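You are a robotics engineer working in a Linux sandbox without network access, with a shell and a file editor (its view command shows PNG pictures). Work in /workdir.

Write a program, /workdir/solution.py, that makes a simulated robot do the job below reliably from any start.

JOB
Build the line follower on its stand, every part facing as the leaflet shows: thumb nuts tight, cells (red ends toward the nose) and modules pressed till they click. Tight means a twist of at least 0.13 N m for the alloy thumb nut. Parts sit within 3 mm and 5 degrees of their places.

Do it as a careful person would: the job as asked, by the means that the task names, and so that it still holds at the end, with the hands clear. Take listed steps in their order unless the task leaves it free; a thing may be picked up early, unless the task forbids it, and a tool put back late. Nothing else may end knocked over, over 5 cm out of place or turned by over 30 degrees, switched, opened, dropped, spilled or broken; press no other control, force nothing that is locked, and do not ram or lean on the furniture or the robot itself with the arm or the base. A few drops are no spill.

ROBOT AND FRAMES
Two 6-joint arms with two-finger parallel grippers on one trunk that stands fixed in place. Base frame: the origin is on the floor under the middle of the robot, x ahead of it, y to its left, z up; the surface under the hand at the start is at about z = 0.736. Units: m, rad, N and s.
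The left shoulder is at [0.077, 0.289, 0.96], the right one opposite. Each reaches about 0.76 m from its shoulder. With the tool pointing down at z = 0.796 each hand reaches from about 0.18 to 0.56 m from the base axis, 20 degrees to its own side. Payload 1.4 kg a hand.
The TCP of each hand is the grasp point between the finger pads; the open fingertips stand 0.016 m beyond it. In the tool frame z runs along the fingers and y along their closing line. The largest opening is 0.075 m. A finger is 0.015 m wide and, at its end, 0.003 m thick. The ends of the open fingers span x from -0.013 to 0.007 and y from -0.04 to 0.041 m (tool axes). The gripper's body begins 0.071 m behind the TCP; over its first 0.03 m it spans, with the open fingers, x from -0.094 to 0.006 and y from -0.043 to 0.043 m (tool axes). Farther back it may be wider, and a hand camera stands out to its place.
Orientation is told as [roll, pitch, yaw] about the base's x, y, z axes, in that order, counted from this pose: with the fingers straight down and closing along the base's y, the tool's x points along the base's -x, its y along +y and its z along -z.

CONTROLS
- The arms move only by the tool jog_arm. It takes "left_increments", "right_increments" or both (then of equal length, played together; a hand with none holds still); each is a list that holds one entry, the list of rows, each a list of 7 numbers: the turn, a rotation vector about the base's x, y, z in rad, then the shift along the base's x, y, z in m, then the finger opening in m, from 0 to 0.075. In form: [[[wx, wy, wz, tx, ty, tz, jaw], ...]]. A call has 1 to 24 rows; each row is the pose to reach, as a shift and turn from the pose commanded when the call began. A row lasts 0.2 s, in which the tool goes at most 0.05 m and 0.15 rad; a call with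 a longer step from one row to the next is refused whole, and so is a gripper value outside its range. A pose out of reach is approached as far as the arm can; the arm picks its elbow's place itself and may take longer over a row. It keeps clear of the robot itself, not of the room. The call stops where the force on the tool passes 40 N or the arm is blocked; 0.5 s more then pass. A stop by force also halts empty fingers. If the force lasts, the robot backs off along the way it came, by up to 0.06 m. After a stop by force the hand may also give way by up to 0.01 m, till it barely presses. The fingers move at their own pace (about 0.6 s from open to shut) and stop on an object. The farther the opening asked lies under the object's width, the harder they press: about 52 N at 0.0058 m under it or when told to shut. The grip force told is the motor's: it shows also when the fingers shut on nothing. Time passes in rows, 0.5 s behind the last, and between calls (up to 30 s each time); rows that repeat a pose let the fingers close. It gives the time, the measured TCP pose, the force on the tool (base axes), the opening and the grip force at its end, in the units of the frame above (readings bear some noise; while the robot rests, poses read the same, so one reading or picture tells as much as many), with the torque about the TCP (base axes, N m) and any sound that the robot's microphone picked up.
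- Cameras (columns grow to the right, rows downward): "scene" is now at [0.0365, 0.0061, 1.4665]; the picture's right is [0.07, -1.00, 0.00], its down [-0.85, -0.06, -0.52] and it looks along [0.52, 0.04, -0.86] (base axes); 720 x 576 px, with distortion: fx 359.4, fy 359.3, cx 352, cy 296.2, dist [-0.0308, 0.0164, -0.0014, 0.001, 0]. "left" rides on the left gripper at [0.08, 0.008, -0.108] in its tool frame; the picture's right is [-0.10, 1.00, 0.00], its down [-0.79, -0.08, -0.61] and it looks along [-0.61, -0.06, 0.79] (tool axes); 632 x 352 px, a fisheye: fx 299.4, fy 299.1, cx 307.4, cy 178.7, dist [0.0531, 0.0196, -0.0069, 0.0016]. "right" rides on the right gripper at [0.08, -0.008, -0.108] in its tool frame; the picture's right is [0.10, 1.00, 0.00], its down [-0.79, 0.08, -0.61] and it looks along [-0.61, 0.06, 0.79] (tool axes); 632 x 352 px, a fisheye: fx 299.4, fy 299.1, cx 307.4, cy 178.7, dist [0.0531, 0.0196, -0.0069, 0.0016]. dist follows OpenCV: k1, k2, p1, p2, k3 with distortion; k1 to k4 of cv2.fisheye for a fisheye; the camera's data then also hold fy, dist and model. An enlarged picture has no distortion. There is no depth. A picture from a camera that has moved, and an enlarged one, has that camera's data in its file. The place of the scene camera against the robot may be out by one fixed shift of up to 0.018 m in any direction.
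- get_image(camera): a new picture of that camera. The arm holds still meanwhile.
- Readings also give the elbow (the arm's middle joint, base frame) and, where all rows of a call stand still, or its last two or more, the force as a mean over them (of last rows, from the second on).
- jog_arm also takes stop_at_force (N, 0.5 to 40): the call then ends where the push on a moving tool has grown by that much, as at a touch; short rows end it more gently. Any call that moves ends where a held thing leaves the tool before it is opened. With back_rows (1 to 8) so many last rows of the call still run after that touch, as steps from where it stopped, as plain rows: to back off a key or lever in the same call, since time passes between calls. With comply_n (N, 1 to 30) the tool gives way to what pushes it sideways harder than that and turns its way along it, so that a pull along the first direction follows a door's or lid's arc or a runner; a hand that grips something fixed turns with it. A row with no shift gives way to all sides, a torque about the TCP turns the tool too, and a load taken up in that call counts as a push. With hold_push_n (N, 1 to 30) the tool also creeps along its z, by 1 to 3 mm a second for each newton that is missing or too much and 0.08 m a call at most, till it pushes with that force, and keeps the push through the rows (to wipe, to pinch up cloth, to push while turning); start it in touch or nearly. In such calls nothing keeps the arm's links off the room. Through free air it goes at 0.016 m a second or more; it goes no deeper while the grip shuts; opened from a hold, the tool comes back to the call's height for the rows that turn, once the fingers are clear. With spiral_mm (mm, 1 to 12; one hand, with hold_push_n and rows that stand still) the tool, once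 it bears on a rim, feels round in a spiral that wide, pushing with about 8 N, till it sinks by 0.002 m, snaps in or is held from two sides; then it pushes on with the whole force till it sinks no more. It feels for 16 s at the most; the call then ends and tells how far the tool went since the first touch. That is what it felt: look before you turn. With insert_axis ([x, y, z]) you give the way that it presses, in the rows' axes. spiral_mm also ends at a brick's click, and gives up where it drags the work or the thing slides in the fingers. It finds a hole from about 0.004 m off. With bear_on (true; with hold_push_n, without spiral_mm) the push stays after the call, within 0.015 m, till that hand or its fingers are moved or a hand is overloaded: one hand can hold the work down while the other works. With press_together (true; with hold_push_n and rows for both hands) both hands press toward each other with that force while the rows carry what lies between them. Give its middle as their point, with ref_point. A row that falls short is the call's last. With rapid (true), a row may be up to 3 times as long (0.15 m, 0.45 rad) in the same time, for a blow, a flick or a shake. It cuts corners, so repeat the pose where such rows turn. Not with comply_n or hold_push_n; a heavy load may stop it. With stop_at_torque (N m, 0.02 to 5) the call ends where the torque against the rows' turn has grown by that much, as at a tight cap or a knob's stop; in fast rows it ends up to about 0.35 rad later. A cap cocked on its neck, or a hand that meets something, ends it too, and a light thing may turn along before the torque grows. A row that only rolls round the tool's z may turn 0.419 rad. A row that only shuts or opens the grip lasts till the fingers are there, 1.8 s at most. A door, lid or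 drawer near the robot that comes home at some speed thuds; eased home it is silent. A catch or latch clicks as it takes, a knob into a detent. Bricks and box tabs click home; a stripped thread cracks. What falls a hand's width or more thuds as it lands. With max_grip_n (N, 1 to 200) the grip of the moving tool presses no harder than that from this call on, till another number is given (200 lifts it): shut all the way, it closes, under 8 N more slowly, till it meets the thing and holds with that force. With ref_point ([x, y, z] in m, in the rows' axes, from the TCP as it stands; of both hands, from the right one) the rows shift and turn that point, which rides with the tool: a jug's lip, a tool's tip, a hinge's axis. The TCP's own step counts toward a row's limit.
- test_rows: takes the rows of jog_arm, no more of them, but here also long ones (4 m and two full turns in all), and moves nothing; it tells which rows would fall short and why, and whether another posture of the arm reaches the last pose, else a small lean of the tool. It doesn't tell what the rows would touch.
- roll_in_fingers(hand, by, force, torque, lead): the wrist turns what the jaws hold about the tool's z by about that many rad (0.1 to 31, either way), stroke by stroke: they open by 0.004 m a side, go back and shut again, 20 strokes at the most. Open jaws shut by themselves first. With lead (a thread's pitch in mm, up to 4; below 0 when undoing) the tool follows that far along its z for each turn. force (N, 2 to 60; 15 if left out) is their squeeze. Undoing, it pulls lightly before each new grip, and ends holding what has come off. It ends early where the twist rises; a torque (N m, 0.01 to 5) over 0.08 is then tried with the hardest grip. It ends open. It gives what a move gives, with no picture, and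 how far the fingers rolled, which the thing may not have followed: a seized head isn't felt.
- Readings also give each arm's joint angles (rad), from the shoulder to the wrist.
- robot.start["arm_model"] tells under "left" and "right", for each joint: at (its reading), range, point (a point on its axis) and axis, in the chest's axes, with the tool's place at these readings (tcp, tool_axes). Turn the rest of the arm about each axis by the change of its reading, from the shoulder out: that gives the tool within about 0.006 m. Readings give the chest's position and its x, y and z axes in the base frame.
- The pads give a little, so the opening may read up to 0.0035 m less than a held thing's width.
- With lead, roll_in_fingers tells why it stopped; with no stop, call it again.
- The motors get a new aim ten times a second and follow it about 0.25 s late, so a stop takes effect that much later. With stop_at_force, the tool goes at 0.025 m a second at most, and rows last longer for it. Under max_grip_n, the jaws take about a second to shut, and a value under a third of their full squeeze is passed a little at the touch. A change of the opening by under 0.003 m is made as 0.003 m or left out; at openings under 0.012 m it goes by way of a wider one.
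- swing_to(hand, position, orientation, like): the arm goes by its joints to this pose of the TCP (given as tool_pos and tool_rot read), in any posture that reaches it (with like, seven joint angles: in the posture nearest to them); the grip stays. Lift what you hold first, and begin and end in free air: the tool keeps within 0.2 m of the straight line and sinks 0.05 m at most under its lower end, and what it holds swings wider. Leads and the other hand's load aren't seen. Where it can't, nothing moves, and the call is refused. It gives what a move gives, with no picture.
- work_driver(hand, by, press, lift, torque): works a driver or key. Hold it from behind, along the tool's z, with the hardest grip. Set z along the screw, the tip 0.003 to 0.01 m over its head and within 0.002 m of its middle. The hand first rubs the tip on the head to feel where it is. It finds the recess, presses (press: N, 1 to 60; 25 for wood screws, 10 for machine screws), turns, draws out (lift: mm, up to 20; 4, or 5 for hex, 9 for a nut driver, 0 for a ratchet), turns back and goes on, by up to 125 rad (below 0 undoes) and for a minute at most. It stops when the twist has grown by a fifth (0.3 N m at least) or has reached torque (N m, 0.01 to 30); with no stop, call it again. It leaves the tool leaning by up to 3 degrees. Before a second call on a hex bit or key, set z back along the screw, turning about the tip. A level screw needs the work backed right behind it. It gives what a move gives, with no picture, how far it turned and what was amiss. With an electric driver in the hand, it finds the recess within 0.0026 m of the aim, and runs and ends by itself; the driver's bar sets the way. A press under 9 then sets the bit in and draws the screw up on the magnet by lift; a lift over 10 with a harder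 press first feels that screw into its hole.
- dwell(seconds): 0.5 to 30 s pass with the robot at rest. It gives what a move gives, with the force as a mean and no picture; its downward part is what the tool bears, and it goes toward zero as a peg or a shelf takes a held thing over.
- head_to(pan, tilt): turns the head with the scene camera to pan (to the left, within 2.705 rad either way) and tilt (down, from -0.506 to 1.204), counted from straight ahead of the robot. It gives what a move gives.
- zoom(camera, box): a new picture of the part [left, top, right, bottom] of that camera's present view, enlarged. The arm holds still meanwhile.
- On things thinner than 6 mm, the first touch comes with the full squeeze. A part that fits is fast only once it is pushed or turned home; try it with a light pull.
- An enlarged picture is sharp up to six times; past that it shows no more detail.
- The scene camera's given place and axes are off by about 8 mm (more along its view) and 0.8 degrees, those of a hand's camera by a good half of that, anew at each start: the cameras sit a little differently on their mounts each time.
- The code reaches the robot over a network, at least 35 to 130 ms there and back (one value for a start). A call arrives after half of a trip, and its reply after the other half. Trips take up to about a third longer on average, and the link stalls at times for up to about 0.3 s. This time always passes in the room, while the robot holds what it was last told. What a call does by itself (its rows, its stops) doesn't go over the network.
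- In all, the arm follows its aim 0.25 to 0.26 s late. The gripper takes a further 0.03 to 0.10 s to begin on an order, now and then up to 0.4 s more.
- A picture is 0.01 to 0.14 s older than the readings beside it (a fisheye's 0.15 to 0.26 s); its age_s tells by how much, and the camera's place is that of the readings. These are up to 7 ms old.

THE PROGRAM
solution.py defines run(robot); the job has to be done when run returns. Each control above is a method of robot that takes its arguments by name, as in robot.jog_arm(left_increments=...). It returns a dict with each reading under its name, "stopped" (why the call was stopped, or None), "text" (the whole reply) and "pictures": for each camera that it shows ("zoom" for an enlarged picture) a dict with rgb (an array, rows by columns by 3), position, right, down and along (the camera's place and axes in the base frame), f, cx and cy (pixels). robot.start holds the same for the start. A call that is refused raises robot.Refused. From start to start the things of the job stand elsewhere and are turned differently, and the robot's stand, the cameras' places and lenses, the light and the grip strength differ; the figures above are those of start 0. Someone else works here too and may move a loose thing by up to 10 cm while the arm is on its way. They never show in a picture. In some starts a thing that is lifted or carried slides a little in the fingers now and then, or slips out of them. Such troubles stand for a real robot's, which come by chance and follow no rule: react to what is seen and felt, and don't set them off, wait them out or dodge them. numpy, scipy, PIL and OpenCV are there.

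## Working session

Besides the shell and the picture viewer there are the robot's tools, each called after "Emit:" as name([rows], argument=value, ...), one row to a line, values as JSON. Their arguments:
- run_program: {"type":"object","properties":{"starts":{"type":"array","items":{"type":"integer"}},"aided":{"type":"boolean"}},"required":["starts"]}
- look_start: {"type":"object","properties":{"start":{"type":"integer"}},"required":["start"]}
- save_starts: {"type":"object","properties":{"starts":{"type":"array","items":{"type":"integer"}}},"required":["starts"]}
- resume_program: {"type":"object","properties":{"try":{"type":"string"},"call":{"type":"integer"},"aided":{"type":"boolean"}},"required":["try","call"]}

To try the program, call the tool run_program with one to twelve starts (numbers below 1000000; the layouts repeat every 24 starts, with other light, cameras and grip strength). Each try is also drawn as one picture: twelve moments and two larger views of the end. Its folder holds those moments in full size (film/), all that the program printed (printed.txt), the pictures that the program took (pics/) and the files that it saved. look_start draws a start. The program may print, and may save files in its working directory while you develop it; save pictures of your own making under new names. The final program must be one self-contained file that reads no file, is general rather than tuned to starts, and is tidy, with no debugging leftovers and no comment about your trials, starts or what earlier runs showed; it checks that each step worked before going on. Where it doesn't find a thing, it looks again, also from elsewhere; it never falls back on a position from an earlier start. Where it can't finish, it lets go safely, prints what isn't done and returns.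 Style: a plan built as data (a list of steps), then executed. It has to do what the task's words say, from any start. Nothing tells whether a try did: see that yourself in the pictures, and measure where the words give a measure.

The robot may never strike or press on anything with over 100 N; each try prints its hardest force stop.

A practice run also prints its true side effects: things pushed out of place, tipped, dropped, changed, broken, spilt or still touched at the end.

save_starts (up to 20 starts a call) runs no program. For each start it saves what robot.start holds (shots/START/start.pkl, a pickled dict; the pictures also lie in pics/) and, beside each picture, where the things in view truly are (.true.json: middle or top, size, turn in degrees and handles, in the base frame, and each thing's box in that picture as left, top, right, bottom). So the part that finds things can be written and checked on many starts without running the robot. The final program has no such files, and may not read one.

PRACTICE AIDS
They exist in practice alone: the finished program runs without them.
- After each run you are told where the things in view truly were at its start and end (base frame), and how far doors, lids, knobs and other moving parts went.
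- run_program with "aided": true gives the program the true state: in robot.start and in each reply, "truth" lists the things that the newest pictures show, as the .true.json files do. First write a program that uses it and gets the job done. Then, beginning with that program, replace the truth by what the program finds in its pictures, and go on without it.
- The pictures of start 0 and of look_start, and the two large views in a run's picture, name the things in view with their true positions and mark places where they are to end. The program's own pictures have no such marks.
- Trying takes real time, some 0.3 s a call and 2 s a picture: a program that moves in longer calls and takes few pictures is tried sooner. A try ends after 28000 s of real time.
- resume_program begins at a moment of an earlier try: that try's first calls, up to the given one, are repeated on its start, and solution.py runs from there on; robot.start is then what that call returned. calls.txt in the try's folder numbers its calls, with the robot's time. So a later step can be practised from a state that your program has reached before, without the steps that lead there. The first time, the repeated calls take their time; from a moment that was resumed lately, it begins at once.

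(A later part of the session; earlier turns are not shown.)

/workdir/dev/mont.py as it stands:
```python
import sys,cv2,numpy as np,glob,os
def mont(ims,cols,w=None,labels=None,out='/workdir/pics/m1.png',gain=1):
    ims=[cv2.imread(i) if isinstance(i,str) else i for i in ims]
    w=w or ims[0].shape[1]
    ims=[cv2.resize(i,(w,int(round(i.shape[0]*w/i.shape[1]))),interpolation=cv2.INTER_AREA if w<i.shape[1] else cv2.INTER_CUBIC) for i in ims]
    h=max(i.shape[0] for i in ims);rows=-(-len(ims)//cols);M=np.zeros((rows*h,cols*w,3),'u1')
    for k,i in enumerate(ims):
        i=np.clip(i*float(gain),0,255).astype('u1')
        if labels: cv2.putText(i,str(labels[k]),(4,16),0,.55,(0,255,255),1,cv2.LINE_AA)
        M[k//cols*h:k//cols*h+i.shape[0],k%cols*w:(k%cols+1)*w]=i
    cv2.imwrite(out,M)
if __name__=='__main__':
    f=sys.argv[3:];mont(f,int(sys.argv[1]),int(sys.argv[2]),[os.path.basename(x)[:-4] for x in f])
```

```bash
cd /workdir/dev; cat src/e_arm.py
```

```text
# ----------------------------------------------------------------------------
# An arm: its kinematics, its calibration from pictures and its moves
# ----------------------------------------------------------------------------

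TOOL_DOWN = np.diag([-1.0, 1, -1])
LINKS = np.array([[0, 0, 0], [20, 0, 0], [0, 0, 264], [245, 0, 60], [74, 0, 0], [0, 0, 0]]) * MM
JOINT_AXES, JOINT_SIGNS = (2, 1, 1, 1, 2, 0), (1, 1, 1, 1, -1, 1)
WRIST_TO_TOOL = frame(rot_y(np.pi / 2), (0.1663, 0, -0.044))
JOINT_LOW = np.array([-1.6, -1.5, -1.05, -1.5, -1.5, -2.03])
JOINT_HIGH = np.array([1.6, 2.0, 1.4, 1.5, 1.5, 2.03])
READ_ZEROS = np.array([0, 0, 90, 0, 90, 0]) * DEG
LINK_MASSES = np.array([0.15, 1.14, 0.69, 0.46, 0.37, 0.9])
LINK_MIDDLES = np.array([[0, 0, 0], [0, 0, 130], [125, 0, 55], [50, 0, 0], [10, 0, 0], [70, 0, -20]]) * MM
MOTOR_STIFFNESS = np.array([80.0, 80, 80, 10, 10, 10])
FLEX = np.array([0.03, 0.056, 0.035, 0.05, 0.055, 0.04])
ROWS_LATE = np.repeat([0.3, 0.75], 3)
AIM_NOISE = np.repeat([0.0017, 0.5 * MM], 3)
GEAR_PLAY = np.array([2.7, 0, 0, 0, 0.7, 0.9]) * 1e-3
OPEN = 0.075


class Trouble(Exception):
    """A step did not go as planned."""


def link_frames(q):
    """The frames of the six links for joint angles (..., 6), from the arm's foot."""
    frames = [np.eye(4)]
    for k in range(6):
        frames.append(frames[-1] @ frame(rot_axis(JOINT_AXES[k], JOINT_SIGNS[k] * q[..., k]), LINKS[k]))
    return np.stack(frames[1:], axis=-3)


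def forward(q):
    return link_frames(q)[..., 5, :, :] @ WRIST_TO_TOOL


def backward(T):
    """Joint angles for tool poses (..., 4, 4); the elbow is held straight where a pose is too far."""
    wrist = T @ inverse(WRIST_TO_TOOL)
    x, y, z = np.moveaxis(wrist[..., :3, 3], -1, 0)
    swing = np.arctan2(y, x)
    hand = rot_z(-swing) @ wrist[..., :3, :3]
    lean = -np.arcsin(np.clip(hand[..., 1, 0], -1, 1))
    pitch = np.arctan2(-hand[..., 2, 0], hand[..., 0, 0])
    rest = rot_z(lean) @ rot_y(-pitch) @ hand
    out, up = np.hypot(x, y) - LINKS[1, 0] - LINKS[4, 0] * np.cos(pitch), z + LINKS[4, 0] * np.sin(pitch)
    upper, fore = LINKS[2, 2], norm(LINKS[3])
    bend = np.arccos(np.clip((out ** 2 + up ** 2 - upper ** 2 - fore ** 2) / (2 * upper * fore), -1, 1))
    shoulder = np.arctan2(out, up) - np.arctan2(fore * np.sin(bend), upper + fore * np.cos(bend))
    elbow = bend - np.arctan2(LINKS[3, 0], LINKS[3, 2])
    return np.stack([swing, shoulder, elbow, pitch - shoulder - elbow, lean,
                     np.arctan2(rest[..., 2, 1], rest[..., 1, 1])], axis=-1)


def joint_lines(q):
    frames = link_frames(q)
    axes = np.stack([JOINT_SIGNS[k] * frames[..., k, :3, JOINT_AXES[k]] for k in range(6)], axis=-2)
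    return frames, axes, frames[..., :3, 3]


def jacobian(q, point):
    """The twist about a point of the hand (rows) for a turn of each joint (columns)."""
    _, axes, origins = joint_lines(q)
    return np.swapaxes(np.concatenate([axes, np.cross(axes, point[..., None, :] - origins)], axis=-1), -1, -2)


def gravity_torques(q):
    frames, axes, origins = joint_lines(q)
    middles = (frames[..., :3, :3] @ LINK_MIDDLES[:, :, None])[..., 0] + origins
    carried = np.cumsum(LINK_MASSES[::-1])[::-1, None]
    moments = np.flip(np.cumsum(np.flip(middles * LINK_MASSES[:, None], -2), axis=-2), -2) - carried * origins
    return np.sum(np.cross(moments, [0, 0, -9.81]) * axes, axis=-1)


def aim_scatter(q):
    """How far the aim of each motor strays from what is asked."""
    return np.minimum(np.linalg.norm(np.linalg.pinv(jacobian(q, forward(q)[:3, 3])) * AIM_NOISE, axis=1), 0.012)


def read_pose(reply, hand):
    turn = Rotation.from_euler("xyz", reply[hand + "_tool_rot"]).as_matrix()
    return frame(turn @ TOOL_DOWN, reply[hand + "_tool_pos"])


def camera_pose(picture):
    left, _, right = np.linalg.svd(np.c_[picture["right"], picture["down"], picture["along"]])
    return frame(left @ right, picture["position"])


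class Calibration:
    """Where a hand truly is, in the board's frame, at given motor readings.

    The unknowns are the pose of the arm's foot, offsets of the joints, their give under
    gravity and the seat of the tool. What the newest picture adds is trusted near where it was taken.
    """

    SPREAD = np.r_[0.01, 0.01, 0.03, 0.02, 0.02, 0.02, 0.02, 0.05, 0.07, 0.1, 0.04, 0.05,
                   1e-4, 0.002, 0.004, 0.015, 0.015, 0.01, 0.01, 0.01, 0.01, 0.0015, 0.0015, 0.0015]
    UNEXPLAINED = np.r_[0.002, 0.002, 0.002, 0.0008, 0.0008, 0.0006]

    def __init__(self, foot):
        self.first_foot = foot
        self.sightings = []
        self.covariance = np.diag(self.SPREAD ** 2)
        self.latest = (np.zeros(6), np.zeros(6))
        self.adopt(np.zeros(24))

    def adopt(self, values):
        self.values = values
        self.foot = moved(self.first_foot, values[:6])
        self.seat = moved(np.eye(4), values[18:])

    def slack(self, q):
        return self.values[6:12] + self.values[12:18] * gravity_torques(q)

    def modelled(self, q):
        return self.foot @ forward(q + self.slack(q)) @ self.seat

    def local(self, q):
        where, residual = self.latest
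        return residual * np.exp(-np.sum((q - where) ** 2) / 0.4 ** 2)

    def pose(self, q):
        return moved(self.modelled(q), self.local(q))

    def rough_joints(self, T):
        true = backward(inverse(self.foot) @ T @ inverse(self.seat))
        return true - self.slack(true - self.values[6:12])

    def joints(self, T):
        q = self.rough_joints(T)
        for _ in range(2):
            true = backward(inverse(self.foot) @ moved(T, -self.local(q)) @ inverse(self.seat))
            q = true - self.slack(q)
        return q

    def jacobian(self, q, point):
        J = jacobian(q + self.slack(q), apply(inverse(self.foot), point))
        return np.kron(np.eye(2), self.foot[:3, :3]) @ J

    def slopes(self, q):
        """The twist of the tool for a change of each unknown."""
        T = self.modelled(q)
        J = self.jacobian(q, T[:3, 3])
        return np.c_[carry_twist(self.foot[:3, 3], T[:3, 3]), J, J * gravity_torques(q), np.kron(np.eye(2), T[:3, :3])]

    def doubt(self, q):
        """The covariance of the tool's pose."""
        slopes = self.slopes(q)
        return slopes @ self.covariance @ slopes.T + np.diag(self.UNEXPLAINED ** 2)

    def learn(self, q, pose, covariance):
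        self.sightings = [s for s in self.sightings if norm(s[0] - q) > 0.08][-39:]
        self.sightings.append((q, pose, np.linalg.inv(covariance + np.diag(self.UNEXPLAINED ** 2))))
        for _ in range(3 if len(self.sightings) < 4 else 1):
            normal, pull = np.diag(self.SPREAD ** -2), -self.values / self.SPREAD ** 2
            for where, seen, weight in self.sightings:
                slopes, miss = self.slopes(where), difference(seen, self.modelled(where))
                weight = weight / max(1.0, miss @ weight @ miss / 25) ** (len(self.sightings) > 5)
                normal += slopes.T @ weight @ slopes
                pull += slopes.T @ weight @ miss
            self.covariance = np.linalg.inv(normal)
            self.adopt(self.values + self.covariance @ pull)
        self.latest = (q, difference(pose, self.modelled(q)))


class Friction:
    """How far each motor's aim has to lead its joint: against its turning and, as a sag, either way.

    Both have a fixed part and a part that grows with the load.
    """

    SPREAD = np.array([0.0025, 0.025, 0.035, 0.002])

    def __init__(self):
        self.values = np.c_[np.array([5.5, 6, 5.5, 9, 10, 10]) * 1e-3, np.full(6, 0.145), np.full(6, 0.035), np.zeros(6)]
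        self.covariance = np.tile(np.diag(self.SPREAD ** 2), (6, 1, 1))

    @staticmethod
    def terms(q, direction, load=0.0):
        torque = gravity_torques(q) / MOTOR_STIFFNESS
        return np.stack(np.broadcast_arrays(direction, direction * np.abs(load - torque), -torque, 1), axis=-1)

    def lead(self, q, direction, load=0.0):
        return np.sum(self.terms(q, direction, load) * self.values, axis=-1)

    def learn(self, q, direction, short):
        """Take in by how much the joints that had a direction fell short."""
        terms = self.terms(q, direction) * np.abs(direction)[:, None]
        self.covariance += 0.06 * (np.diag(self.SPREAD ** 2) - self.covariance)
        linked = np.einsum("jab,jb->ja", self.covariance, terms)
        gain = linked / (np.sum(linked * terms, axis=1) + aim_scatter(q) ** 2)[:, None]
        self.covariance -= gain[:, :, None] * linked[:, None]
        self.values = np.clip(self.values + gain * np.clip(short, -0.008, 0.008)[:, None],
                              [0.001, 0.07, -0.05, -0.006], [0.018, 0.2, 0.12, 0.006])


class Arm:
    """Moves are planned in joint angles; each joint's aim leads it by its friction and its play."""

    def __init__(self, robot, hand, board):
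        self.robot, self.hand = robot, hand
        self.side = 1 if hand == "left" else -1
        self.stand = shift(0.06, 0.3 * self.side, 0.96)
        self.calibration = Calibration(inverse(board) @ self.stand)
        self.friction, self.weight = Friction(), 0.0
        self.jaw, self.clicks = OPEN, 0
        self.q = self.aim = self.motors = backward(inverse(self.stand) @ read_pose(robot.start, hand))
        self.take(robot.start)

    def take_pose(self, reading, angles=None):
        """Blend the readings of tool and joints; the links follow the motors once the gears' give and play are used up."""
        tool = inverse(self.stand) @ reading
        motors = backward(tool)
        J = jacobian(motors, tool[:3, 3]) * np.repeat([1, 7], 3)[:, None]
        signs = np.where(np.equal(JOINT_AXES, 1), 1, -self.side)
        told, trust = (self.motors, 0.05) if angles is None else ((np.delete(angles, 2) - READ_ZEROS) * signs, 1)
        self.motors = motors + np.linalg.solve(J.T @ J + trust * np.eye(6), trust * (told - motors))
        driven = self.motors - FLEX * (self.aim - self.motors)
        self.q = np.clip(self.q, driven - GEAR_PLAY, driven + GEAR_PLAY)

    def take(self, reply):
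        """Take in the readings of a reply."""
        if reply.get("stopped"):
            self.aim = backward(inverse(self.stand) @ read_pose(reply, self.hand))
        self.gap, self.angles = reply[self.hand + "_finger_gap"], list(reply[self.hand + "_joint angles"])
        self.take_pose(read_pose(reply, self.hand), self.angles)
        self.listen(reply)
        self.twist, self.rested = reply[self.hand + "_wrist_torque"][2], False
        self.force, self.reply = self.calibration.foot[:3, :3] @ reply[self.hand + "_ft_force"], {k: v for k, v in reply.items() if k != 'pictures'}  #D

    def listen(self, reply):
        sounds = " ".join(line for line in reply.get("text", "").splitlines() if "heard" in line)
        self.clicks += sounds.count("snap") + sounds.count("click")
        if sounds or reply.get('stopped'): say('SOUND', sounds, reply.get('stopped'))  #D

    @property
    def pose(self):
        return self.calibration.pose(self.q)

    def joints(self, T):
        return self.calibration.joints(T)

    def aim_for(self, q, direction, load=0.0):
        """The aims that bring the joints to these angles from a direction, or let them rest there."""
        carrying = self.weight * jacobian(q, forward(q)[..., :3, 3])[..., 5, :] / MOTOR_STIFFNESS
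        return q + direction * GEAR_PLAY + self.friction.lead(q, direction, load) + carrying + load

    def send(self, aims, jaws=None, **options):
        """Play joint aims, one a row, with more rows put in where a step is too long."""
        jaws = [self.jaw] * len(aims) if jaws is None else jaws
        limit = np.array([0.14, 0.046]) * (3 if options.get("rapid") else 1)
        rows, last = [], self.aim
        for aim, jaw in zip(aims, jaws):
            count = 1
            while True:
                steps = np.linspace(last, aim, count + 1)
                poses = forward(steps)
                if np.all(np.linalg.norm(difference(poses[1:], poses[:-1]).reshape(-1, 2, 3), axis=2) < limit):
                    break
                count += 1
            rows += [(step, jaw) for step in steps[1:]]
            last = aim
        for first in range(0, len(rows), 24):
            batch = rows[first:first + 24]
            start = forward(self.aim)
            increments = [[*difference(forward(aim), start).tolist(), float(jaw)] for aim, jaw in batch]
            reply = self.robot.jog_arm(**{self.hand + "_increments": [increments]}, **options)
            if "out of reach" in reply["text"]:
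                reply["stopped"] = reply["stopped"] or "out of reach"
            self.aim, self.jaw = batch[-1]
            self.take(reply)
            if reply["stopped"]:
                self.swing(self.aim)
                break
        return reply

    def swing(self, aim):
        """Set the aim outright, to one near by: after a stop of either hand, this makes the aim known again."""
        pose = self.stand @ forward(aim)
        turn = Rotation.from_matrix(pose[:3, :3] @ TOOL_DOWN).as_euler("xyz")
        try:
            reply = self.robot.swing_to(hand=self.hand, position=pose[:3, 3].tolist(), orientation=turn.tolist(), like=self.angles)
        except self.robot.Refused:
            say('SWING REFUSED', traceback.format_exc()[-300:])  #D
            reply = self.robot.jog_arm(**{self.hand + "_increments": [[[*difference(forward(aim), forward(self.aim)).tolist(), self.jaw]] * 2]}, rapid=True)
        self.aim = aim
        self.take(reply)

    def aims_along(self, start, path):
        """Aims for a path and for a last row at its end, led by as much as the damped joints lag; also the directions."""
        steps = np.diff(np.vstack([start, path, path[-1]]), axis=0)
        directions = np.clip(steps[:-1] / 1e-3, -1, 1)
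        aims = self.aim_for(np.array(path), directions)
        return [*(aims + ROWS_LATE * (steps[:-1] + steps[1:]) / 2), aims[-1]], directions

    def follow(self, path, **options):
        """Lead the joints through a path of joint angles, one a row, and learn their friction."""
        start = self.q
        aims, directions = self.aims_along(start, path)
        reply = self.send(aims, **options)
        if not reply["stopped"]:
            steady = (np.abs(directions[-2:].mean(0)) == 1) & (np.abs(path[-1] - start) > 0.005)
            slow = len(path) > 2 and np.abs(path[-1] - path[-3]).max() < 0.04
            self.friction.learn(self.q, directions[-1] * steady * slow, path[-1] - self.q)
        return reply

    def line(self, T, step=0.02):
        """Joint angles along the straight way to a pose."""
        start = self.pose
        twist = difference(T, start)
        count = int(max(norm(twist[3:]) / step, norm(twist[:3]) / 0.12)) + 1
        return [self.joints(between(start, T, (k + 1) / count)) for k in range(count)]

    def approach(self, T):
        """Go straight to a pose, ever more slowly."""
        start = self.pose
        length = max(norm(T[:3, 3] - start[:3, 3]), 0.002)
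        left = [gap / length for gap in (0.06, 0.045, 0.03, 0.018, 0.009, 0.004, 0.0015, 0) if gap < 0.85 * length]
        return self.follow([self.joints(between(T, start, share)) for share in left])

    def nudge(self, miss, point, gauge):
        """Make up a small twist about a point with those joints that do it most surely; tells whether the hand was free to go."""
        slopes = self.calibration.jacobian(self.q, point)
        J, miss, scatter = gauge @ slopes, gauge @ miss, aim_scatter(self.q)
        best = (np.inf, np.zeros(6))
        for chosen in list(itertools.product((0, 1), repeat=6))[1:]:
            used = J * chosen
            turn = np.linalg.solve(used.T @ used + np.eye(6) / 0.05 ** 2, used.T @ miss)
            cost = np.sum((used @ turn - miss) ** 2) + 0.5 * np.sum((used * scatter) ** 2)
            best = min(best, (cost, turn), key=lambda item: item[0])
        start, direction = self.q, np.sign(best[1])
        meant = start + np.clip(best[1], -0.05, 0.05) - 0.3 * direction * scatter
        stopped = self.send([self.aim_for(meant, direction)] * 3)["stopped"]
        free = not stopped and norm(slopes[3:] @ (meant - self.q)) < max(3.5 * MM, 0.6 * norm(slopes[3:] @ (meant - start)))
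        if free:
            self.friction.learn(self.q, direction, meant - self.q)
        say('    nudge', best[1] / MM, (self.q - start) / MM, '' if free else 'BLOCKED')  #D
        return free

    def settle(self, T, point, gauge, tries=4):
        """Nudge the tool to a pose; the gauge turns a twist about a point into multiples of what is allowed."""
        blocked = 0
        for _ in range(tries):
            miss = twist_of(T @ inverse(self.pose), point)
            if np.abs(gauge @ miss).max() < 1 or blocked > 1:
                break
            blocked += not self.nudge(miss, point, gauge)

    def loaded(self, q, point, wrench):
        """What is to be added to the aims so that the tool bears on a point with this torque and force."""
        return self.calibration.jacobian(q, point).T @ wrench / MOTOR_STIFFNESS

    def bear_down(self, point, forces):
        """Press down on a point with each of these forces for a row; the motors also have to wind up their gears."""
        loads = np.outer(forces, self.loaded(self.q, point, np.r_[0, 0, 0, -UP]))
        return self.send(list(self.aim_for(self.q, np.clip(loads / 0.03, -1, 1), loads) + FLEX * loads))

    def grip(self, opening):
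        """Move the fingers and let the joints rest."""
        return self.send([self.aim_for(self.q, np.zeros(6))] * 2, [opening] * 2)
```

```bash
cd /workdir/dev; cat ed.py; cat build.py; cat z2.py z3.py; cat K; cat V | head -40; ls ../runs/046_start32 | grep cp_ | head -50 | tr '\n' ' '
```

```text
def sub(f,*pairs):
    p='/workdir/dev/'+(f if '/' in f or f.startswith(('harness','z')) else 'src/'+f);s=open(p).read()
    for a,b in zip(pairs[::2],pairs[1::2]):
        assert s.count(a)==1,(f,s.count(a),a[:70]);s=s.replace(a,b)
    open(p,'w').write(s)
def block(f,a,b,new):
    p='/workdir/dev/src/'+f;s=open(p).read();i=s.index(a);k=s.index(b,i) if b else len(s)
    open(p,'w').write(s[:i]+new+s[k:])
import sys,glob,base64,zlib,os,re
s='\n\n'.join(open(f).read().rstrip()+'\n' for f in sorted(glob.glob('/workdir/dev/src/*.py')))
args=sys.argv[1:]
if args:
    s=s.replace('\ndef run(robot):','\ndef real_run(robot):')
    s+=open('/workdir/dev/harness.py').read();first=0;blob=None
    for a in args:
        if a.endswith('.pkl'):
            first=int(re.search(r'cp_(\d+)_',a).group(1));blob=base64.b64encode(zlib.compress(open(a,'rb').read())).decode();print('resume',a.split('/')[-2],first)
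        else: s+='\n'+open('/workdir/dev/'+a).read()
    s+=f'\nFIRST_CALL={first}\nBLOB={blob!r}\n'
if not args: s=''.join(l for l in s.splitlines(True) if not l.rstrip().endswith('#D'))
open('/workdir/solution.py','w').write(s);compile(s,'solution.py','exec')
def truth_report(shop, true, kinds=None):
    o = []
    for t in REC.truth:
        k = KINDS[t['name']]
        c = apply(inverse(true), np.array(t['centre'])) / MM
        if (kinds is None or k in kinds) and abs(c[0]) < 150 and abs(c[1]) < 80: o.append(f"{k[:5]} {np.round(c, 1)} y{t['yaw'] - np.degrees(np.arctan2(true[1, 0], true[0, 0])):.0f} t{t.get('tilt')}")
    say('TRUTH', *o)
def do_steps(shop, steps, tries=4):
    globals()['TRIES'] = tries
    fails = 0
    for i in steps:
        step = PLAN[i]; t0 = REC.t; c0 = REC.calls
        say('=== STEP', i, step.name)
        if attempt(shop, partial(carry_out, step=step)):
            print('FAILED at step', i); fails += 1
            if i in (0, 1, 2, 6) or fails > 2 or attempt(shop, recover): break
        if getattr(shop, 'true', None) is not None: truth_report(shop, shop.true, [step.kind, 'chassis'])
        say('done', i, round(REC.t - t0), 's', REC.calls - c0, 'calls')
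        checkpoint(f'after{i}', shop)
    attempt(shop, stand_clear)
def begin(robot):
    globals()['TRIES'] = 3
    if BLOB:
        shop = restore(BLOB)
        have = [p.kind for p in shop.parts + shop.lost + [h.held for h in shop.hands if h.held]]
        shop.lost += [Part(k, None) for k in set(LOOSE) for _ in range(LOOSE.count(k) - have.count(k))]
        if any(h.held for h in shop.hands): recover(shop)
        search(shop)
        return shop
    true = true_board(robot.start['truth']) if any(t['name'] == 'clamp bar' for t in robot.start.get('truth', [])) and any(t['name'] == 'upper deck' for t in robot.start['truth']) else None
    shop = Workshop(robot); shop.true = true
    assert not (attempt(shop, learn_mounts) or attempt(shop, find_parts))
    say('PARTS', *[f'{p.kind[:4]} {np.round(p.middle / MM)}' for p in shop.parts[4:]], 'LOST', *[p.kind for p in shop.lost])
    checkpoint('ready', shop)
    attempt(shop, bring_forward)
    checkpoint('cleared', shop)
    return shop
def experiment(robot):
    shop = begin(robot)
    do_steps(shop, [i for i, step in enumerate(PLAN) if not fitted_in(shop, step)])
#!/bin/bash
# K run [from] [to] : key lines
./L $1 150 | awk "/STEP ${2:-0}/,/STEP ${3:-99} /" | grep -E "STEP|start|stop |dipped|rubbed|pressed|done|TRUTH|TROUBLE|gripped|put down|slide|found off|SOUND"
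#!/usr/bin/env python
# end state of aided runs against the nominal seats
from lib import *
KINDS = {'drive unit': 'drive unit', 'clamp bar': 'clamp bar', 'upper deck': 'deck', 'lithium cell': 'cell', 'line sensor': 'line sensor','alloy thumb nut': 'thumb nut', 'controller board': 'controller', 'driver module': 'driver', 'buzzer module': 'buzzer', 'range sensor': 'range sensor'}
for f in sorted(sum([glob.glob(f'/workdir/runs/{a}*') for a in sys.argv[1:]],[])):
    log=pickle.load(open(f+'/log.pkl','rb'));T=[e['truth'] for n,k,e,t in log if e.get('truth')]
    last=max(T[-4:][::-1],key=len);cs=[x for t in T for x in t if x['name']=='robot chassis'];c=cs[-1]
    C=frame(rot_z(c['yaw']*DEG),np.array(c['centre'])-[0,0,.0375]);P,Q,N=[],[],[]
    for s in PLAN:
        S=frame(rot_z(s.seat[3]*DEG),np.array(s.seat[:3])*MM);S=shift(.012,0,.054)@S if s.base else S
        m=apply(S,SOLIDS[s.kind].middle);xs=[x for x in last if KINDS.get(x['name'])==s.kind]
        if xs: x=min(xs,key=lambda x:norm(x['centre']-apply(C,m)));P.append(m);Q.append(apply(inverse(C),np.array(x['centre'])));N.append((s,x))
    P,Q=np.array(P),np.array(Q);d=Q-P;ok=np.linalg.norm(d,axis=1)<.006
    a=np.polyfit(P[ok,0],d[ok,1],1)[0] if ok.sum()>5 else 0;d=Q@rot_z(a)-P;d-=np.median(d[ok],axis=0)
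    o=[]
    for (s,x),e in zip(N,d):
        per=360 if s.kind in('drive unit','cell','deck','driver','controller','range sensor') else 180
        y=0 if s.kind=='thumb nut' else (x['yaw']-c['yaw']-a/DEG-s.seat[3]+per/2)%per-per/2;t=0 if s.kind in('cell','drive unit') else x.get('tilt',0)
        if norm(e)>.0015 or abs(y)>2 or t>1: o.append(f"{s.name} {np.round(e/MM,1)} y{y:.0f} t{t};")
    print(f[-11:],len(N),'chassis',np.round((np.array(c['centre'])-cs[0]['centre'])/MM),c['yaw']-cs[0]['yaw'],c.get('tilt'),*o[:6])
cp_0048_cleared.pkl cp_0048_ready.pkl cp_0057_held.pkl cp_0077_after0.pkl cp_0086_held.pkl cp_0108_after1.pkl cp_0116_held.pkl cp_0199_held.pkl cp_0222_after2.pkl cp_0230_held.pkl cp_0388_after3.pkl cp_0404_held.pkl cp_0423_after4.pkl cp_0463_held.pkl cp_0483_after5.pkl cp_0496_held.pkl cp_0515_after6.pkl cp_0528_held.pkl cp_0644_after7.pkl cp_0692_held.pkl cp_0781_after8.pkl cp_0826_held.pkl cp_0840_after9.pkl cp_0870_held.pkl cp_0884_after10.pkl cp_0943_held.pkl cp_0959_after11.pkl cp_0986_held.pkl cp_0999_after12.pkl cp_1006_held.pkl cp_1019_after13.pkl cp_1044_held.pkl cp_1058_after14.pkl 
```

```bash
cd /workdir/dev; cat w16.py | head -50; cat u9.py | head -60; grep -n "def strain" -A12 src/*.py
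```

```text
import re,sys,glob,numpy as np
np.set_printoptions(precision=1,suppress=True,linewidth=200)
for f in sorted(sum([glob.glob(f'/workdir/runs/{a}*') for a in sys.argv[1:]],[])):
    for part in open(f+'/log.txt').read().split('] spanner')[1:]:
        part=part.split('=== STEP')[0];v=[np.array((a+' '+b).split(),float) for a,b in re.findall(r'stroke \[(.*?)\].*?twist \S+ \[(.*?)\]',part)]
        v=np.array(v[:-6] if len(v)>12 else v)
        if len(v): print(f[-7:],re.sub(r'\s+',' ',part.split('tip')[0])[:52].ljust(52),len(v),'off',v[:,:3].mean(0),'end',v[:,5:].mean(0),'sd',v[:,5:].std(0),'nudges',part.count('nudge'),part.count('BLOCKED'))
from u6 import *
FH.mishaps=();FH.pose=frame(rot_z(np.pi/2)@TOOL_DOWN)
def why(w,part,g):
    o=[part.kind,np.round(part.middle/MM),'tilt %.0f'%np.degrees(np.arccos(np.clip(part.pose[2,2],-1,1))),'x',np.round(part.pose[:2,0],1),'z',np.round(part.pose[:2,2],1)]
    for h in w.hands:
        v=(part.middle-h.calibration.foot[:3,3])[:2];o+=[h.hand[0],'r%.2f'%norm(v),np.round(unit(v),1)]
    o+=['near',[(p.kind[:4],np.round((p.middle-part.middle)[:2]/MM)) for p in w.parts if p is not part and norm(p.middle-part.middle)<.07]]
    print('   ',*o)
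def simulate(w,part,g,aside=False):
    J=Journey(w,part,g);o=''
    for n in range(6):
        try:
            s=J.start();H=s.hand;aw=not np.isfinite(J.best_start().cost)
            H.hold,H.width=inverse(s.grip),s.width
            pose,last,_=J.next_stop(H,aside)
        except Trouble as e: why(w,part,g);return o+'!!'
        R=settled(part.kind,pose[:3,:3])
        o+=('%.0f'%s.cost if n==0 else '')+(f'*{s.skew/DEG:.0f}' if aw else '')+H.hand[0].upper()+('/' if not last and R[2]@pose[2,:3]<.99 else '')
        part.pose=lying(part.kind,R,apply(pose,part.solid.middle),J.terrain)
        if last or aside: break
    return o
if __name__=='__main__':
  for s in map(int,sys.argv[1:]):
    w=fake(s);populate(w,s);o=[];t0=time.time()
    for part in w.parts[4:]:
        if part.middle[1]<0: continue
        last=max(i for i,(k,g) in enumerate(GOALS) if k==part.kind);J=Journey(w,part,GOALS[last][1])
        now=J.any_start().cost;J.terrain=Terrain([(SOLIDS[k],g) for k,g in GOALS[:last]],J.terrain)
        if not J.any_start().cost<now+1: o.append('['+part.kind[:3]+simulate(w,part,GOALS[last][1],True)+']')
    for k,g in GOALS:
        ps=[p for p in w.parts if p.kind==k and not p.fitted]
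        if not ps: w.parts.append(Part(k,g,True));o.append('-');continue
        part=min(ps,key=lambda p:Journey(w,p,g).best_start().cost)
        tilt=np.degrees(np.arccos(np.clip(part.pose[2,2],-1,1)));r=simulate(w,part,g)
        o.append(k[:3]+(f'({tilt:.0f})' if tilt>5 and k!='cell' else '')+r);part.pose=g;part.fitted=True
    print(s,*o,'%.0fs'%(time.time()-t0),flush=True)
src/g_room.py:106:def strain(q, leeway=0.0):
src/g_room.py-107-    """How near joint angles come to their ends and the elbow to being straight: 0 is easy, 1 too much."""
src/g_room.py-108-    room = np.minimum(q - JOINT_LOW, JOINT_HIGH - q) - 0.06 + leeway * np.array([0.8, 0.8, 2, 0.8, 0.8, 0.8])
src/g_room.py-109-    return np.clip(1 - room / np.array([0.1, 0.1, 0.35, 0.15, 0.3, 0.12]), 0, 1).max(-1)
```

```bash
cd /workdir/dev; python w16.py 046; ./L 046_start38 170 | awk '/STEP 6/,/STEP 7/' | grep -E "dipped|down|seen|rubbed|locate|lined|TRUTH" | head -20; ./L 046_start32 170 | awk '/STEP 3/,/STEP 4/' | awk '/spanner/,0' | head -60
```

```text
start28  right 8 3 pace 0.83 along [-0.41 0.11 -0.91]        26 off [-0.9  0.9  1.6] end [1.1 1.3 0.8] sd [0.4 0.7 0.8] nudges 12 0
start28  left 15 7 pace 1.45 along [-0.17 0.04 -0.98]        18 off [ 2.  -0.5 -0. ] end [-0.4  0.5 -0.5] sd [1.8 0.6 0.8] nudges 12 0
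start28  left 8 3 pace 1.28 along [-0.09 0.33 -0.94]         31 off [-0.   0.1  0.1] end [ 0.4  0.3 -0.2] sd [1.1 0.7 0.9] nudges 0 0
start31  right 9 4 pace 0.98 along [-0.33 0.09 -0.94]        5 off [ 0.3  1.9 -3.1] end [ 7.4 12.2  1.1] sd [2.7 2.5 5.4] nudges 7 4
start31  right 9 4 pace 0.98 along [-0.33 0.09 -0.94]        20 off [ 0.3  1.8 -0.2] end [6.5 8.7 0.3] sd [3.  3.4 1.4] nudges 16 9
start31  left 16 7 pace 1.45 along [-0.17 0.04 -0.98]        18 off [ 2.2 -0.8  0.1] end [-1.5  1.  -0.2] sd [1.8 1.  0.5] nudges 17 0
start31  left 7 3 pace 1.45 along [ 0. 0.34 -0.94]           31 off [1.  0.9 0.3] end [ 0.7 -0.2 -0. ] sd [1.1 0.6 1.8] nudges 21 8
start32  right 7 3 pace 1.26 along [-0.33 0.09 -0.94]        48 off [-0.4  0.3 -0.4] end [-0.9  0.  -0.6] sd [0.6 1.7 1.4] nudges 38 17
start32  left 15 7 pace 1.45 along [-0.17 0.04 -0.98]        35 off [1.4 1.3 1.1] end [-0.1  0.5 -0.7] sd [1.6 0.6 1.2] nudges 14 2
start32  left 8 4 pace 1.2 along [-0.09 0.33 -0.94]          22 off [ 0.6 -0.1  1.7] end [0.3 0.1 0.6] sd [0.6 0.1 1.2] nudges 18 0
start38  right 15 7 pace 1.45 along [-0.12 -0.12 -0.98]      11 off [2.8 1.4 0.3] end [-1.2 -0.1 -0.2] sd [0.5 0.2 0.4] nudges 11 0
start38  right 8 2 pace 1.45 along [-0.25 0.07 -0.97]        21 off [-0.3  1.  -0.1] end [-0.1  1.5 -0.5] sd [0.3 0.6 1. ] nudges 3 0
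start38  right 15 7 pace 1.45 along [-0.12 -0.12 -0.98]      11 off [ 2.4  2.3 -0. ] end [-2.7  0.  -0.6] sd [0.3 0.4 0.4] nudges 8 0
start47  right 9 4 pace 1.45 along [-0.26 0. -0.97]          23 off [-1.6 -0.4  0.6] end [0.6 1.  0.4] sd [0.5 0.6 0.6] nudges 4 0
start47  left 16 8 pace 1.45 along [-0.17 0. -0.98]          12 off [ 4.6 -1.   0.6] end [-3.1  0.9  0.1] sd [1.1 0.7 0.3] nudges 12 0
start47  left 8 3 pace 1.45 along [-0.07 0.25 -0.97]         33 off [-0.5  1.3  0.4] end [ 0.8  0.4 -0.7] sd [1.3 0.7 0.8] nudges 5 0
[396 652s] lined [-0.03 -0.29 -0.25 -0.16 0.21 0.02]
[397 653s] dipped [-0.56 -0.14 0.11 0.61 -0.92 10.72] gate 14 [0.25 -1.5 0.89]
[398 653s] seen [-0.49 -0.08 0.1 0.68 -0.68 10.83]
[399 656s] down [-0.4 -0.05 -0.09 0.92 -0.96 2.15] [0.63 -1.01 3.79]
[402 658s] located deck 0.87 [4.98 0.19 0.01 0.55 -1.13 2.51]
[404 660s] located deck 0.81 [4.94 -0.05 0.12 0.43 -1.28 2.3]
[406 664s] located deck 0.91 [4.73 0.08 -0.03 0.77 -1.18 2.3]
[406 664s] TRUTH deck [12.5 -0.7 61.5] y0 t5 chass [-0.5 -0.2 36.5] y0 t0
[240 346s] spanner right 7 3 pace 1.26 along [-0.33 0.09 -0.94] tip [-0.74 0.2 2.46] 29.8
[241 351s] travel right 14 to [119.2 -9.46 81.27] miss [-1.78 -0.55 0.02 2.85 -5.39 -13.83] None
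[242 351s] look 0.72 713 [0.04 0.02 0.15 0.08 -0.28 -0.1]
[242 351s] located thumb nut 0.99 [-0.46 0.08 -0.1 0.15 -0.27 0.15]
[245 356s] nudge [0. -6.54 0. 0. -5.7 -8.39] [0. -10.13 3.7 0.92 -5.57 -10.16] 
[246 359s] stroke [1.66 -1.27 -3.3] -0.07 6.01 4.8 gap 16.4 9.6 twist 0.07 [-0.49 0.1 -1.85 -2.01 -0.47]
[248 363s] nudge [0. -6.35 0. 0. -4.92 -1.26] [0. -14.51 3.66 -1.93 -2.58 -3.53] BLOCKED
[249 364s] nudge [0. 6.24 0. 0. -3.02 -1.51] [0. 0.49 12.01 -4.77 0. -1.97] 
[250 366s] stroke [1.29 -0.42 -3.36] -0.04 6.01 4.6 gap 16.4 11.0 twist 0.02 [-0.69 -0.03 -1.72 -2.41 -1.23]
[252 370s] nudge [0. -8.24 0. 0. -2.9 -9.55] [0. -18.66 6.61 2.82 -4.19 -10.24] BLOCKED
[253 371s] nudge [0. 7.63 0. -10.03 0. 0.] [0. 6.51 3.7 -18.3 -0.43 0.] 
[254 374s] stroke [1.3 -1.71 -4.15] -0.07 6.02 4.4 gap 16.4 11.3 twist 0.09 [-0.09 0.05 -1.19 -1.13 -1.44]
[256 378s] nudge [2.18 -6.61 0. 0. 0. -5.65] [0. -0.05 -11.36 9.81 0. -7.2] 
[257 380s] stroke [1.63 -0.84 -3.3] -0.05 6.01 4.19 gap 16.4 11.6 twist 0.01 [-0.48 -0.05 -1.41 -3.18 -1.57]
[259 384s] nudge [0. -6.43 0. -10.94 0. 2.85] [0. -13.69 -1.1 -9.81 0. 0.21] BLOCKED
[260 385s] nudge [0. 7.74 0. 0. -1.65 0.] [0. -2.56 16.31 -11.81 -0. 0.] 
[261 387s] stroke [1.89 -3.1 -3.63] -0.02 6.02 3.99 gap 16.4 10.8 twist 0.04 [-0.29 -0.22 -1.41 -1.26 0.5]
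[263 391s] nudge [0. -7.07 0. 0. 2.19 6.89] [0. 0.22 -2.75 2.83 0.54 5.75] 
[264 392s] nudge [0. -6.13 0. 0. 1.93 2.35] [0. 0. -0.17 1.51 0.7 1.79] 
[265 394s] nudge [0. -6.21 0. 0. 0. -2.88] [0. -21.85 11.34 -4.47 0. 0.] BLOCKED
[266 396s] stroke [0.04 -0.4 -3.84] 0.02 6.02 3.79 gap 16.2 10.7 twist 0.04 [0.01 -0.13 -1.11 -0.29 3.27]
[268 400s] nudge [0. -8.48 0. 0. -3.56 -10.24] [0. -9.45 0.01 1.89 -4.89 -8.99] 
[269 402s] stroke [1.5 -1.76 -4.27] -0.07 6.02 3.59 gap 16.4 12.1 twist 0.07 [-0.42 -0.14 -1.41 -1.78 -0.56]
[271 406s] nudge [0. -7.64 0. 0. 0. -3.51] [0. -19.84 0.12 1.13 0. 0.] BLOCKED
[272 407s] nudge [0. 11.92 0. 0. -1.45 -8.01] [0. 21.36 -2.99 0.23 0. -4.08] BLOCKED
[273 410s] stroke [0.61 -1.27 -3.87] -0.02 6.02 3.39 gap 16.4 11.4 twist 0.01 [-0.49 0.06 -1.22 -0.63 -3.87]
[275 414s] nudge [0. -7.63 0. 0. -5.64 -13.52] [0. -5.48 -2.3 4.81 -5.18 -10.75] 
[276 416s] stroke [1.88 -1.85 -3.78] -0.07 6.02 3.19 gap 16.4 10.9 twist 0.08 [-0.47 -0.03 -1.58 -2.67 -1.5]
[278 420s] nudge [0. -5.87 0. 0. 3.11 8.12] [0. -14.06 1.27 0.85 2.64 9.53] BLOCKED
[279 421s] nudge [0. 7.17 0. 0. 0. -1.29] [0. 1.16 25.22 -14.22 0. 0.8] BLOCKED
[280 424s] stroke [-0.21 -0.12 -3.22] 0.01 6.02 2.98 gap 16.4 11.4 twist 0.06 [-0.12 -0.25 -1.22 -0.2 -3.19]
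[282 427s] SOUND stopped in row 1 (right hand): the force on the tool passed its limit at 40 N (the readings are from after the stop); the commanded pose is now the measu
[283 428s] nudge [0. -5.48 0. 0. 3.04 11.32] [-1.85 1.85 -2.59 1.64 3.35 0.] BLOCKED
[284 429s] nudge [1.9 -6.02 0. 0. 0. 11.54] [0.45 -3.76 -21.3 17.88 0.99 13.51] BLOCKED
[285 432s] stroke [-0.38 0.31 -3.07] 0.03 6.01 2.78 gap 16.2 10.7 twist 0.04 [-0.19 -0.05 -1.73 -1.28 4.86]
[287 435s] nudge [0. -5.39 0. 0. 3.44 1.07] [0. -3.92 -0.52 1.66 8.68 4.26] 
[288 438s] stroke [-0.21 -0.73 -2.8] -0.01 6.01 2.58 gap 16.4 11.9 twist 0.05 [-0.81 -0.06 -1.58 -2.54 -1.87]
[290 442s] nudge [0. -4.75 0. 0. 7.76 12.92] [0. -14.49 0.83 -0.4 9.64 16.2] BLOCKED
[291 443s] nudge [0. 8.99 0. 0. 0. 5.99] [0. 16.61 -3.62 -2.06 0. 10.08] BLOCKED
[292 445s] stroke [-1.23 0.08 -2.65] 0.06 6.01 2.38 gap 16.4 11.6 twist 0.07 [-0.36 0.05 -1.06 -0.92 -2.65]
[294 449s] nudge [-2.68 0. 0. 0. 0. 6.31] [-2.88 -0.59 0.31 1.71 0. 8.65] 
[295 452s] stroke [-1.44 0.15 -2.24] 0.01 6.01 2.18 gap 16.4 11.9 twist 0.07 [-0.12 -0.12 -1.04 -0.11 -2.62]
[297 455s] nudge [-3.03 0. 0. 0. 0. 2.48] [-0.13 -0.27 -11.77 7.76 0.21 0.] BLOCKED
[298 458s] stroke [-1.59 -0.18 -2.35] -0.03 6.02 1.98 gap 16.4 11.6 twist 0.08 [0.12 -0.13 -0.87 0. -0.19]
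[300 463s] stroke [-1.75 0.15 -1.97] -0.03 6.01 1.78 gap 16.4 11.5 twist 0.04 [-0.1 -0.08 -0.99 0.67 -2.34]
[302 468s] stroke [0.62 0.28 -1.98] -0.03 6.01 1.58 gap 16.4 11.8 twist 0.05 [-0.38 -0.07 -1.37 -1.83 -2.19]
[304 473s] stroke [-1.78 -0.03 -1.52] -0.04 6.01 1.38 gap 16.4 11.6 twist 0.06 [0.05 -0.08 -0.98 0.28 -1.98]
[306 478s] stroke [-1.89 0.3 -1.24] -0.04 6.01 1.18 gap 16.4 11.2 twist 0.05 [-0.1 -0.09 -1.1 0.83 -1.76]
[308 483s] stroke [-1.58 1.01 -1.15] -0.04 6.02 0.98 gap 16.4 11.5 twist 0.04 [0.25 -0.04 -0.79 1.4 -1.25]
[310 487s] nudge [-3.97 0. 0. 0. 3.25 10.85] [-2.4 4.76 -15.08 12.12 3.17 12.61] 
[311 489s] stroke [-2.58 -0.16 -0.98] 0.02 6.02 0.77 gap 16.4 11.3 twist 0.02 [-0.2 -0.11 -1.1 -0.49 -0.3]
[313 493s] nudge [-2.82 0. 0. 13.98 0. 0.] [-0.61 -1.04 -0.79 1.5 -0.29 -0.32] 
[314 494s] nudge [0. 0. 0. 14.11 6.61 0.] [0. 1.02 -5.68 31.6 7.5 -0.52] BLOCKED
[315 496s] nudge [0. 0. 0. -10.83 0. -2.33] [0. -0.43 0.72 -1.42 -1.2 0.] 
[316 498s] stroke [-2.96 2.81 -0.9] -0.03 6.0 0.57 gap 16.4 11.7 twist 0.07 [-0.54 -0.24 -1.64 -2.68 -1.03]
[318 502s] nudge [0. 0. 0. 0. 12.86 20.5] [0. 0.09 -14.22 11.18 13.27 18.47] BLOCKED
[319 503s] nudge [0. 6.21 0. 0. 1.97 10.57] [0. 8.02 -1.4 -2.65 5.02 8.52] 
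[320 505s] stroke [-2.55 1.13 -0.4] 0.09 6.02 0.37 gap 16.4 11.9 twist 0.03 [-0.28 -0.12 -1.1 -1.19 -0.52]
[322 509s] nudge [0. 0. 0. 0. 11.75 18.22] [0. -1.47 -15.54 11.3 6.48 17.4] BLOCKED
[323 510s] nudge [0. 8.55 0. 0. 7.32 9.8] [0. 7.48 3. -3.22 3.58 4.74] 
```

```bash
cd /workdir/dev; cat lib.py | head -30; cat harness.py; sed -n 1,40p w14.py
```

```text
import glob,json,pickle,time,sys,os
for _f in sorted(glob.glob('/workdir/dev/src/*.py')): exec(compile(open(_f).read(),_f,'exec'))
from mont import mont
np.set_printoptions(precision=3,suppress=True,linewidth=200)
def load(f):
    p=json.load(open(f+'.json'));p['rgb']=cv2.imread(f+'.png')[:,:,::-1].copy();return p
def campose(p):
    U,_,V=np.linalg.svd(np.c_[p['right'],p['down'],p['along']]);return frame(U@V,p['position'])
def overlay(view,bodies,others=(),scale=2,crop=None,gain=None,spacing=3,col=(0,255,0)):
    line=outline(view,list(bodies),list(others),spacing)
    gain=gain or 130/view.level
    im=cv2.resize(np.clip(view.rgb[:,:,::-1]*gain,0,255).astype('u1'),None,fx=scale,fy=scale,interpolation=cv2.INTER_CUBIC)
    for u in np.round((line.pixels+.5)*scale-.5).astype(int): im[u[1],u[0]]=col; im[u[1],min(u[0]+1,im.shape[1]-1)]=col
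    if crop is True and len(line.pixels):
        c=(line.pixels.min(0)+line.pixels.max(0))/2*scale;h=(np.ptp(line.pixels,axis=0).max()/2+12)*scale
        im=cv2.getRectSubPix(im,(int(2*h),int(2*h)),(float(int(c[0]))+.5,float(int(c[1]))+.5))
    elif crop not in (None,True): im=im[int(crop[1]*scale):int(crop[3]*scale),int(crop[0]*scale):int(crop[2]*scale)]
    return im
def render(view,bodies,step=1):
    u,v=np.meshgrid(np.arange(0,view.size[0],step),np.arange(0,view.size[1],step))
    d,c,o,_=trace(view,bodies,np.c_[u.ravel(),v.ravel()].astype(float))
    return c.reshape(*u.shape,3)[:,:,::-1].astype('u1')
def say(*a,**k):
    if os.environ.get('SAY'): print(*a)
def snap(*a,**k): pass
def fmt(d): return np.r_[d[:3] / DEG, d[3:] / MM]
exec(open('/workdir/dev/pk.py').read())
def keep(*a): pass
def checkpoint(*a): pass
IDLE_FRICTION = np.array([4.5, 6, 5, 8, 10, 10]) * 1e-3; LOAD_FRICTION=.14; SAG=np.full(6,.035)

# ---- dev harness ----
import pickle, time, traceback, base64, zlib
np.set_printoptions(precision=2, suppress=True, linewidth=200)
KINDS = {'drive unit': 'drive unit', 'clamp bar': 'clamp bar', 'upper deck': 'deck', 'lithium cell': 'cell', 'line sensor': 'line sensor',
         'alloy thumb nut': 'thumb nut', 'controller board': 'controller', 'driver module': 'driver', 'buzzer module': 'buzzer', 'range sensor': 'range sensor', 'robot chassis': 'chassis', 'robot board': 'chassis'}
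class Rec:
    def __init__(s, robot):
        s.robot = robot; s.start = robot.start; s.Refused = robot.Refused; s.log = []; s.truth = robot.start.get('truth', []); s.calls = 0; s.npic = 0; s.t = 0; s.add('start', {}, robot.start)
    def add(s, n, k, r):
        e = {a: b for a, b in r.items() if a != 'pictures'}
        e['pictures'] = {c: {a: b for a, b in p.items() if a != 'rgb'} for c, p in r.get('pictures', {}).items()}
        s.log.append((n, k, e, time.time())); s.t = r.get('time', s.t)
        if r.get('truth'): s.truth = r['truth']
    def __getattr__(s, n):
        if n.startswith('__'): raise AttributeError(n)
        def f(**k):
            r = getattr(s.robot, n)(**k); s.calls += 1; s.add(n, k, r)
            return r
        return f
LOG = open('log.txt', 'w'); SHOTS = []
def say(*a, show=False):
    line = ' '.join(str(np.round(x, 2)) if isinstance(x, (float, np.ndarray, np.floating)) else str(x) for x in a)
    LOG.write(f'[{REC.calls} {REC.t:.0f}s] ' + line + '\n'); LOG.flush()
    if show: print(line)
def fmt(d): return np.r_[d[:3] / DEG, d[3:] / MM]
def true_board(truth):
    dk = [x for x in truth if x['name'] == 'upper deck'][0]; bar = [x for x in truth if x['name'] == 'clamp bar'][0]
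    a = np.array(dk['centre']); v = a - bar['centre']; R = rot_z(np.arctan2(v[1], v[0]) - np.radians(7.28)); return frame(R, a - R @ [.2712, .065, .0165])
def snap(tag, view, bodies, others=()):
    with open('snaps.pkl', 'ab') as f: f.write(dumps((REC.calls, tag, view.pose, list(bodies), list(others))))
def keep(hand, reply):
    p = dict(reply['pictures']['zoom']); p['rgb'] = cv2.imencode('.jpg', np.ascontiguousarray(p['rgb'][:, :, ::-1]), [1, 96, cv2.IMWRITE_JPEG_SAMPLING_FACTOR, cv2.IMWRITE_JPEG_SAMPLING_FACTOR_444])[1]
    open(f'v{REC.calls:04d}.pkl', 'wb').write(dumps((SHOP, hand, p)))
def dumps(state):
    import io
    class P(pickle.Pickler):
        def persistent_id(s, o):
            if o is REC: return 'robot'
            if isinstance(o, Terrain): return 'terrain'
            if isinstance(o, Solid):
                for k, v in dict(SOLIDS, CHASSIS=CHASSIS, BENCH=BENCH, WALLS=WALLS, PLINTH=PLINTH).items():
                    if o is v: return k
                return float(2 * (abs(o.corners[0, 1]) - FINGER[0][3] * MM))
    f = io.BytesIO(); P(f).dump(state); return f.getvalue()
def loads(f):
    class U(pickle.Unpickler):
        def persistent_load(s, k): return gripper(k) if isinstance(k, float) else globals().get('REC') if k == 'robot' else None if k == 'terrain' else SOLIDS.get(k) or globals()[k]
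        def find_class(s, m, n): return globals()[n] if n in globals() and isinstance(globals()[n], type) and not m.startswith('numpy') else super().find_class(m, n)
    return U(f).load()
def checkpoint(name, state): open(f'cp_{REC.calls:04d}_{name}.pkl', 'wb').write(dumps(state))
def restore(blob):
    import io
    shop = loads(io.BytesIO(zlib.decompress(base64.b64decode(blob)))); shop.ground = Terrain(shop.fixtures + shop.room); globals()['SHOP'] = shop
    return shop
def run(robot):
    global REC
    REC = Rec(robot); REC.calls = FIRST_CALL
    import sys, types
    me = sys.modules.setdefault(__name__, types.ModuleType(__name__))
    for k, v in list(globals().items()):
        if isinstance(v, type) and not hasattr(me, k): setattr(me, k, v)
    t0 = time.time()
    try: experiment(REC)
    except Exception: print(traceback.format_exc()[-1200:]); LOG.write(traceback.format_exc())
    print('calls', REC.calls, 'sim', round(REC.t), 'real', round(time.time() - t0))
    pickle.dump(REC.log, open('log.pkl', 'wb')); LOG.close()
from lib import *
KINDS = {'drive unit': 'drive unit', 'clamp bar': 'clamp bar', 'upper deck': 'deck', 'lithium cell': 'cell', 'line sensor': 'line sensor','alloy thumb nut': 'thumb nut', 'controller board': 'controller', 'driver module': 'driver', 'buzzer module': 'buzzer', 'range sensor': 'range sensor'}
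import collections
R=collections.defaultdict(list)
for f in sorted(sum([glob.glob(f'/workdir/runs/{a}*') for a in sys.argv[1:]],[])):
    log=pickle.load(open(f+'/log.pkl','rb'));T=[e['truth'] for n,k,e,t in log if e.get('truth')]
    last=max(T[-4:][::-1],key=len);c=[x for t in T for x in t if x['name']=='robot chassis'][-1]
    C=frame(rot_z(c['yaw']*DEG),np.array(c['centre'])-[0,0,.0375]);P,Q=[],[]
    for s in PLAN:
        S=frame(rot_z(s.seat[3]*DEG),np.array(s.seat[:3])*MM);S=shift(.012,0,.054)@S if s.base else S
        m=apply(S,SOLIDS[s.kind].middle);xs=[x for x in last if KINDS.get(x['name'])==s.kind]
        x=min(xs,key=lambda x:norm(x['centre']-apply(C,m)));P.append(m);Q.append(apply(inverse(C),np.array(x['centre'])))
    P,Q=np.array(P),np.array(Q);d=Q-P;ok=np.linalg.norm(d,axis=1)<.006
    if ok.sum()<9: continue
    a=np.polyfit(P[ok,0],d[ok,1],1)[0];d=Q@rot_z(a)-P;C=C@frame(rot_z(a))@shift(*d[ok].mean(0))
    h=open(f+'/snaps.pkl','rb');G=collections.defaultdict(list)
    while True:
        try: call,tag,vp,bodies,others=loads(h)
        except EOFError: break
        if tag!='held': continue
        solid,pose=bodies[-1];kind=[k for k,v in SOLIDS.items() if v is solid][0];m=apply(pose,solid.middle)
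        k=np.argmin(np.linalg.norm((P-m)[:,:2],axis=1)+[s.kind!=kind for s in PLAN])
        xs=[apply(inverse(C),np.array(x['centre'])) for x in log[call][2].get('truth',[]) if KINDS.get(x['name'])==kind]
        if norm((P[k]-m)[:2])>.008 or not xs or m[2]-P[k][2]>.032: continue
        t=min(xs,key=lambda x:norm(x-m));G[k].append(np.r_[m-t,unit(m-vp[:3,3])])
    for k,v in G.items():
        v=np.array(v);v=v[v[:,3:]@v[0,3:]>.995];e,s=v[:,:3].mean(0)/MM,v[0,3:];t=unit(s*[1,1,0])
        R[PLAN[k].kind].append((np.degrees(np.arcsin(-s[2])),e@t,e@np.cross(UP,t),e[2],len(v),int(f.split('start')[-1])))
for k,v in R.items():
    v=np.array(sorted(v));print(k,'mean',v[:,1:4].mean(0).round(2),'sd',v[:,1:4].std(0).round(2));print('    ',*[f'{a:.0f}°:{b:.1f},{d:.1f}({n:.0f})' for a,b,c,d,n,r in v])
```

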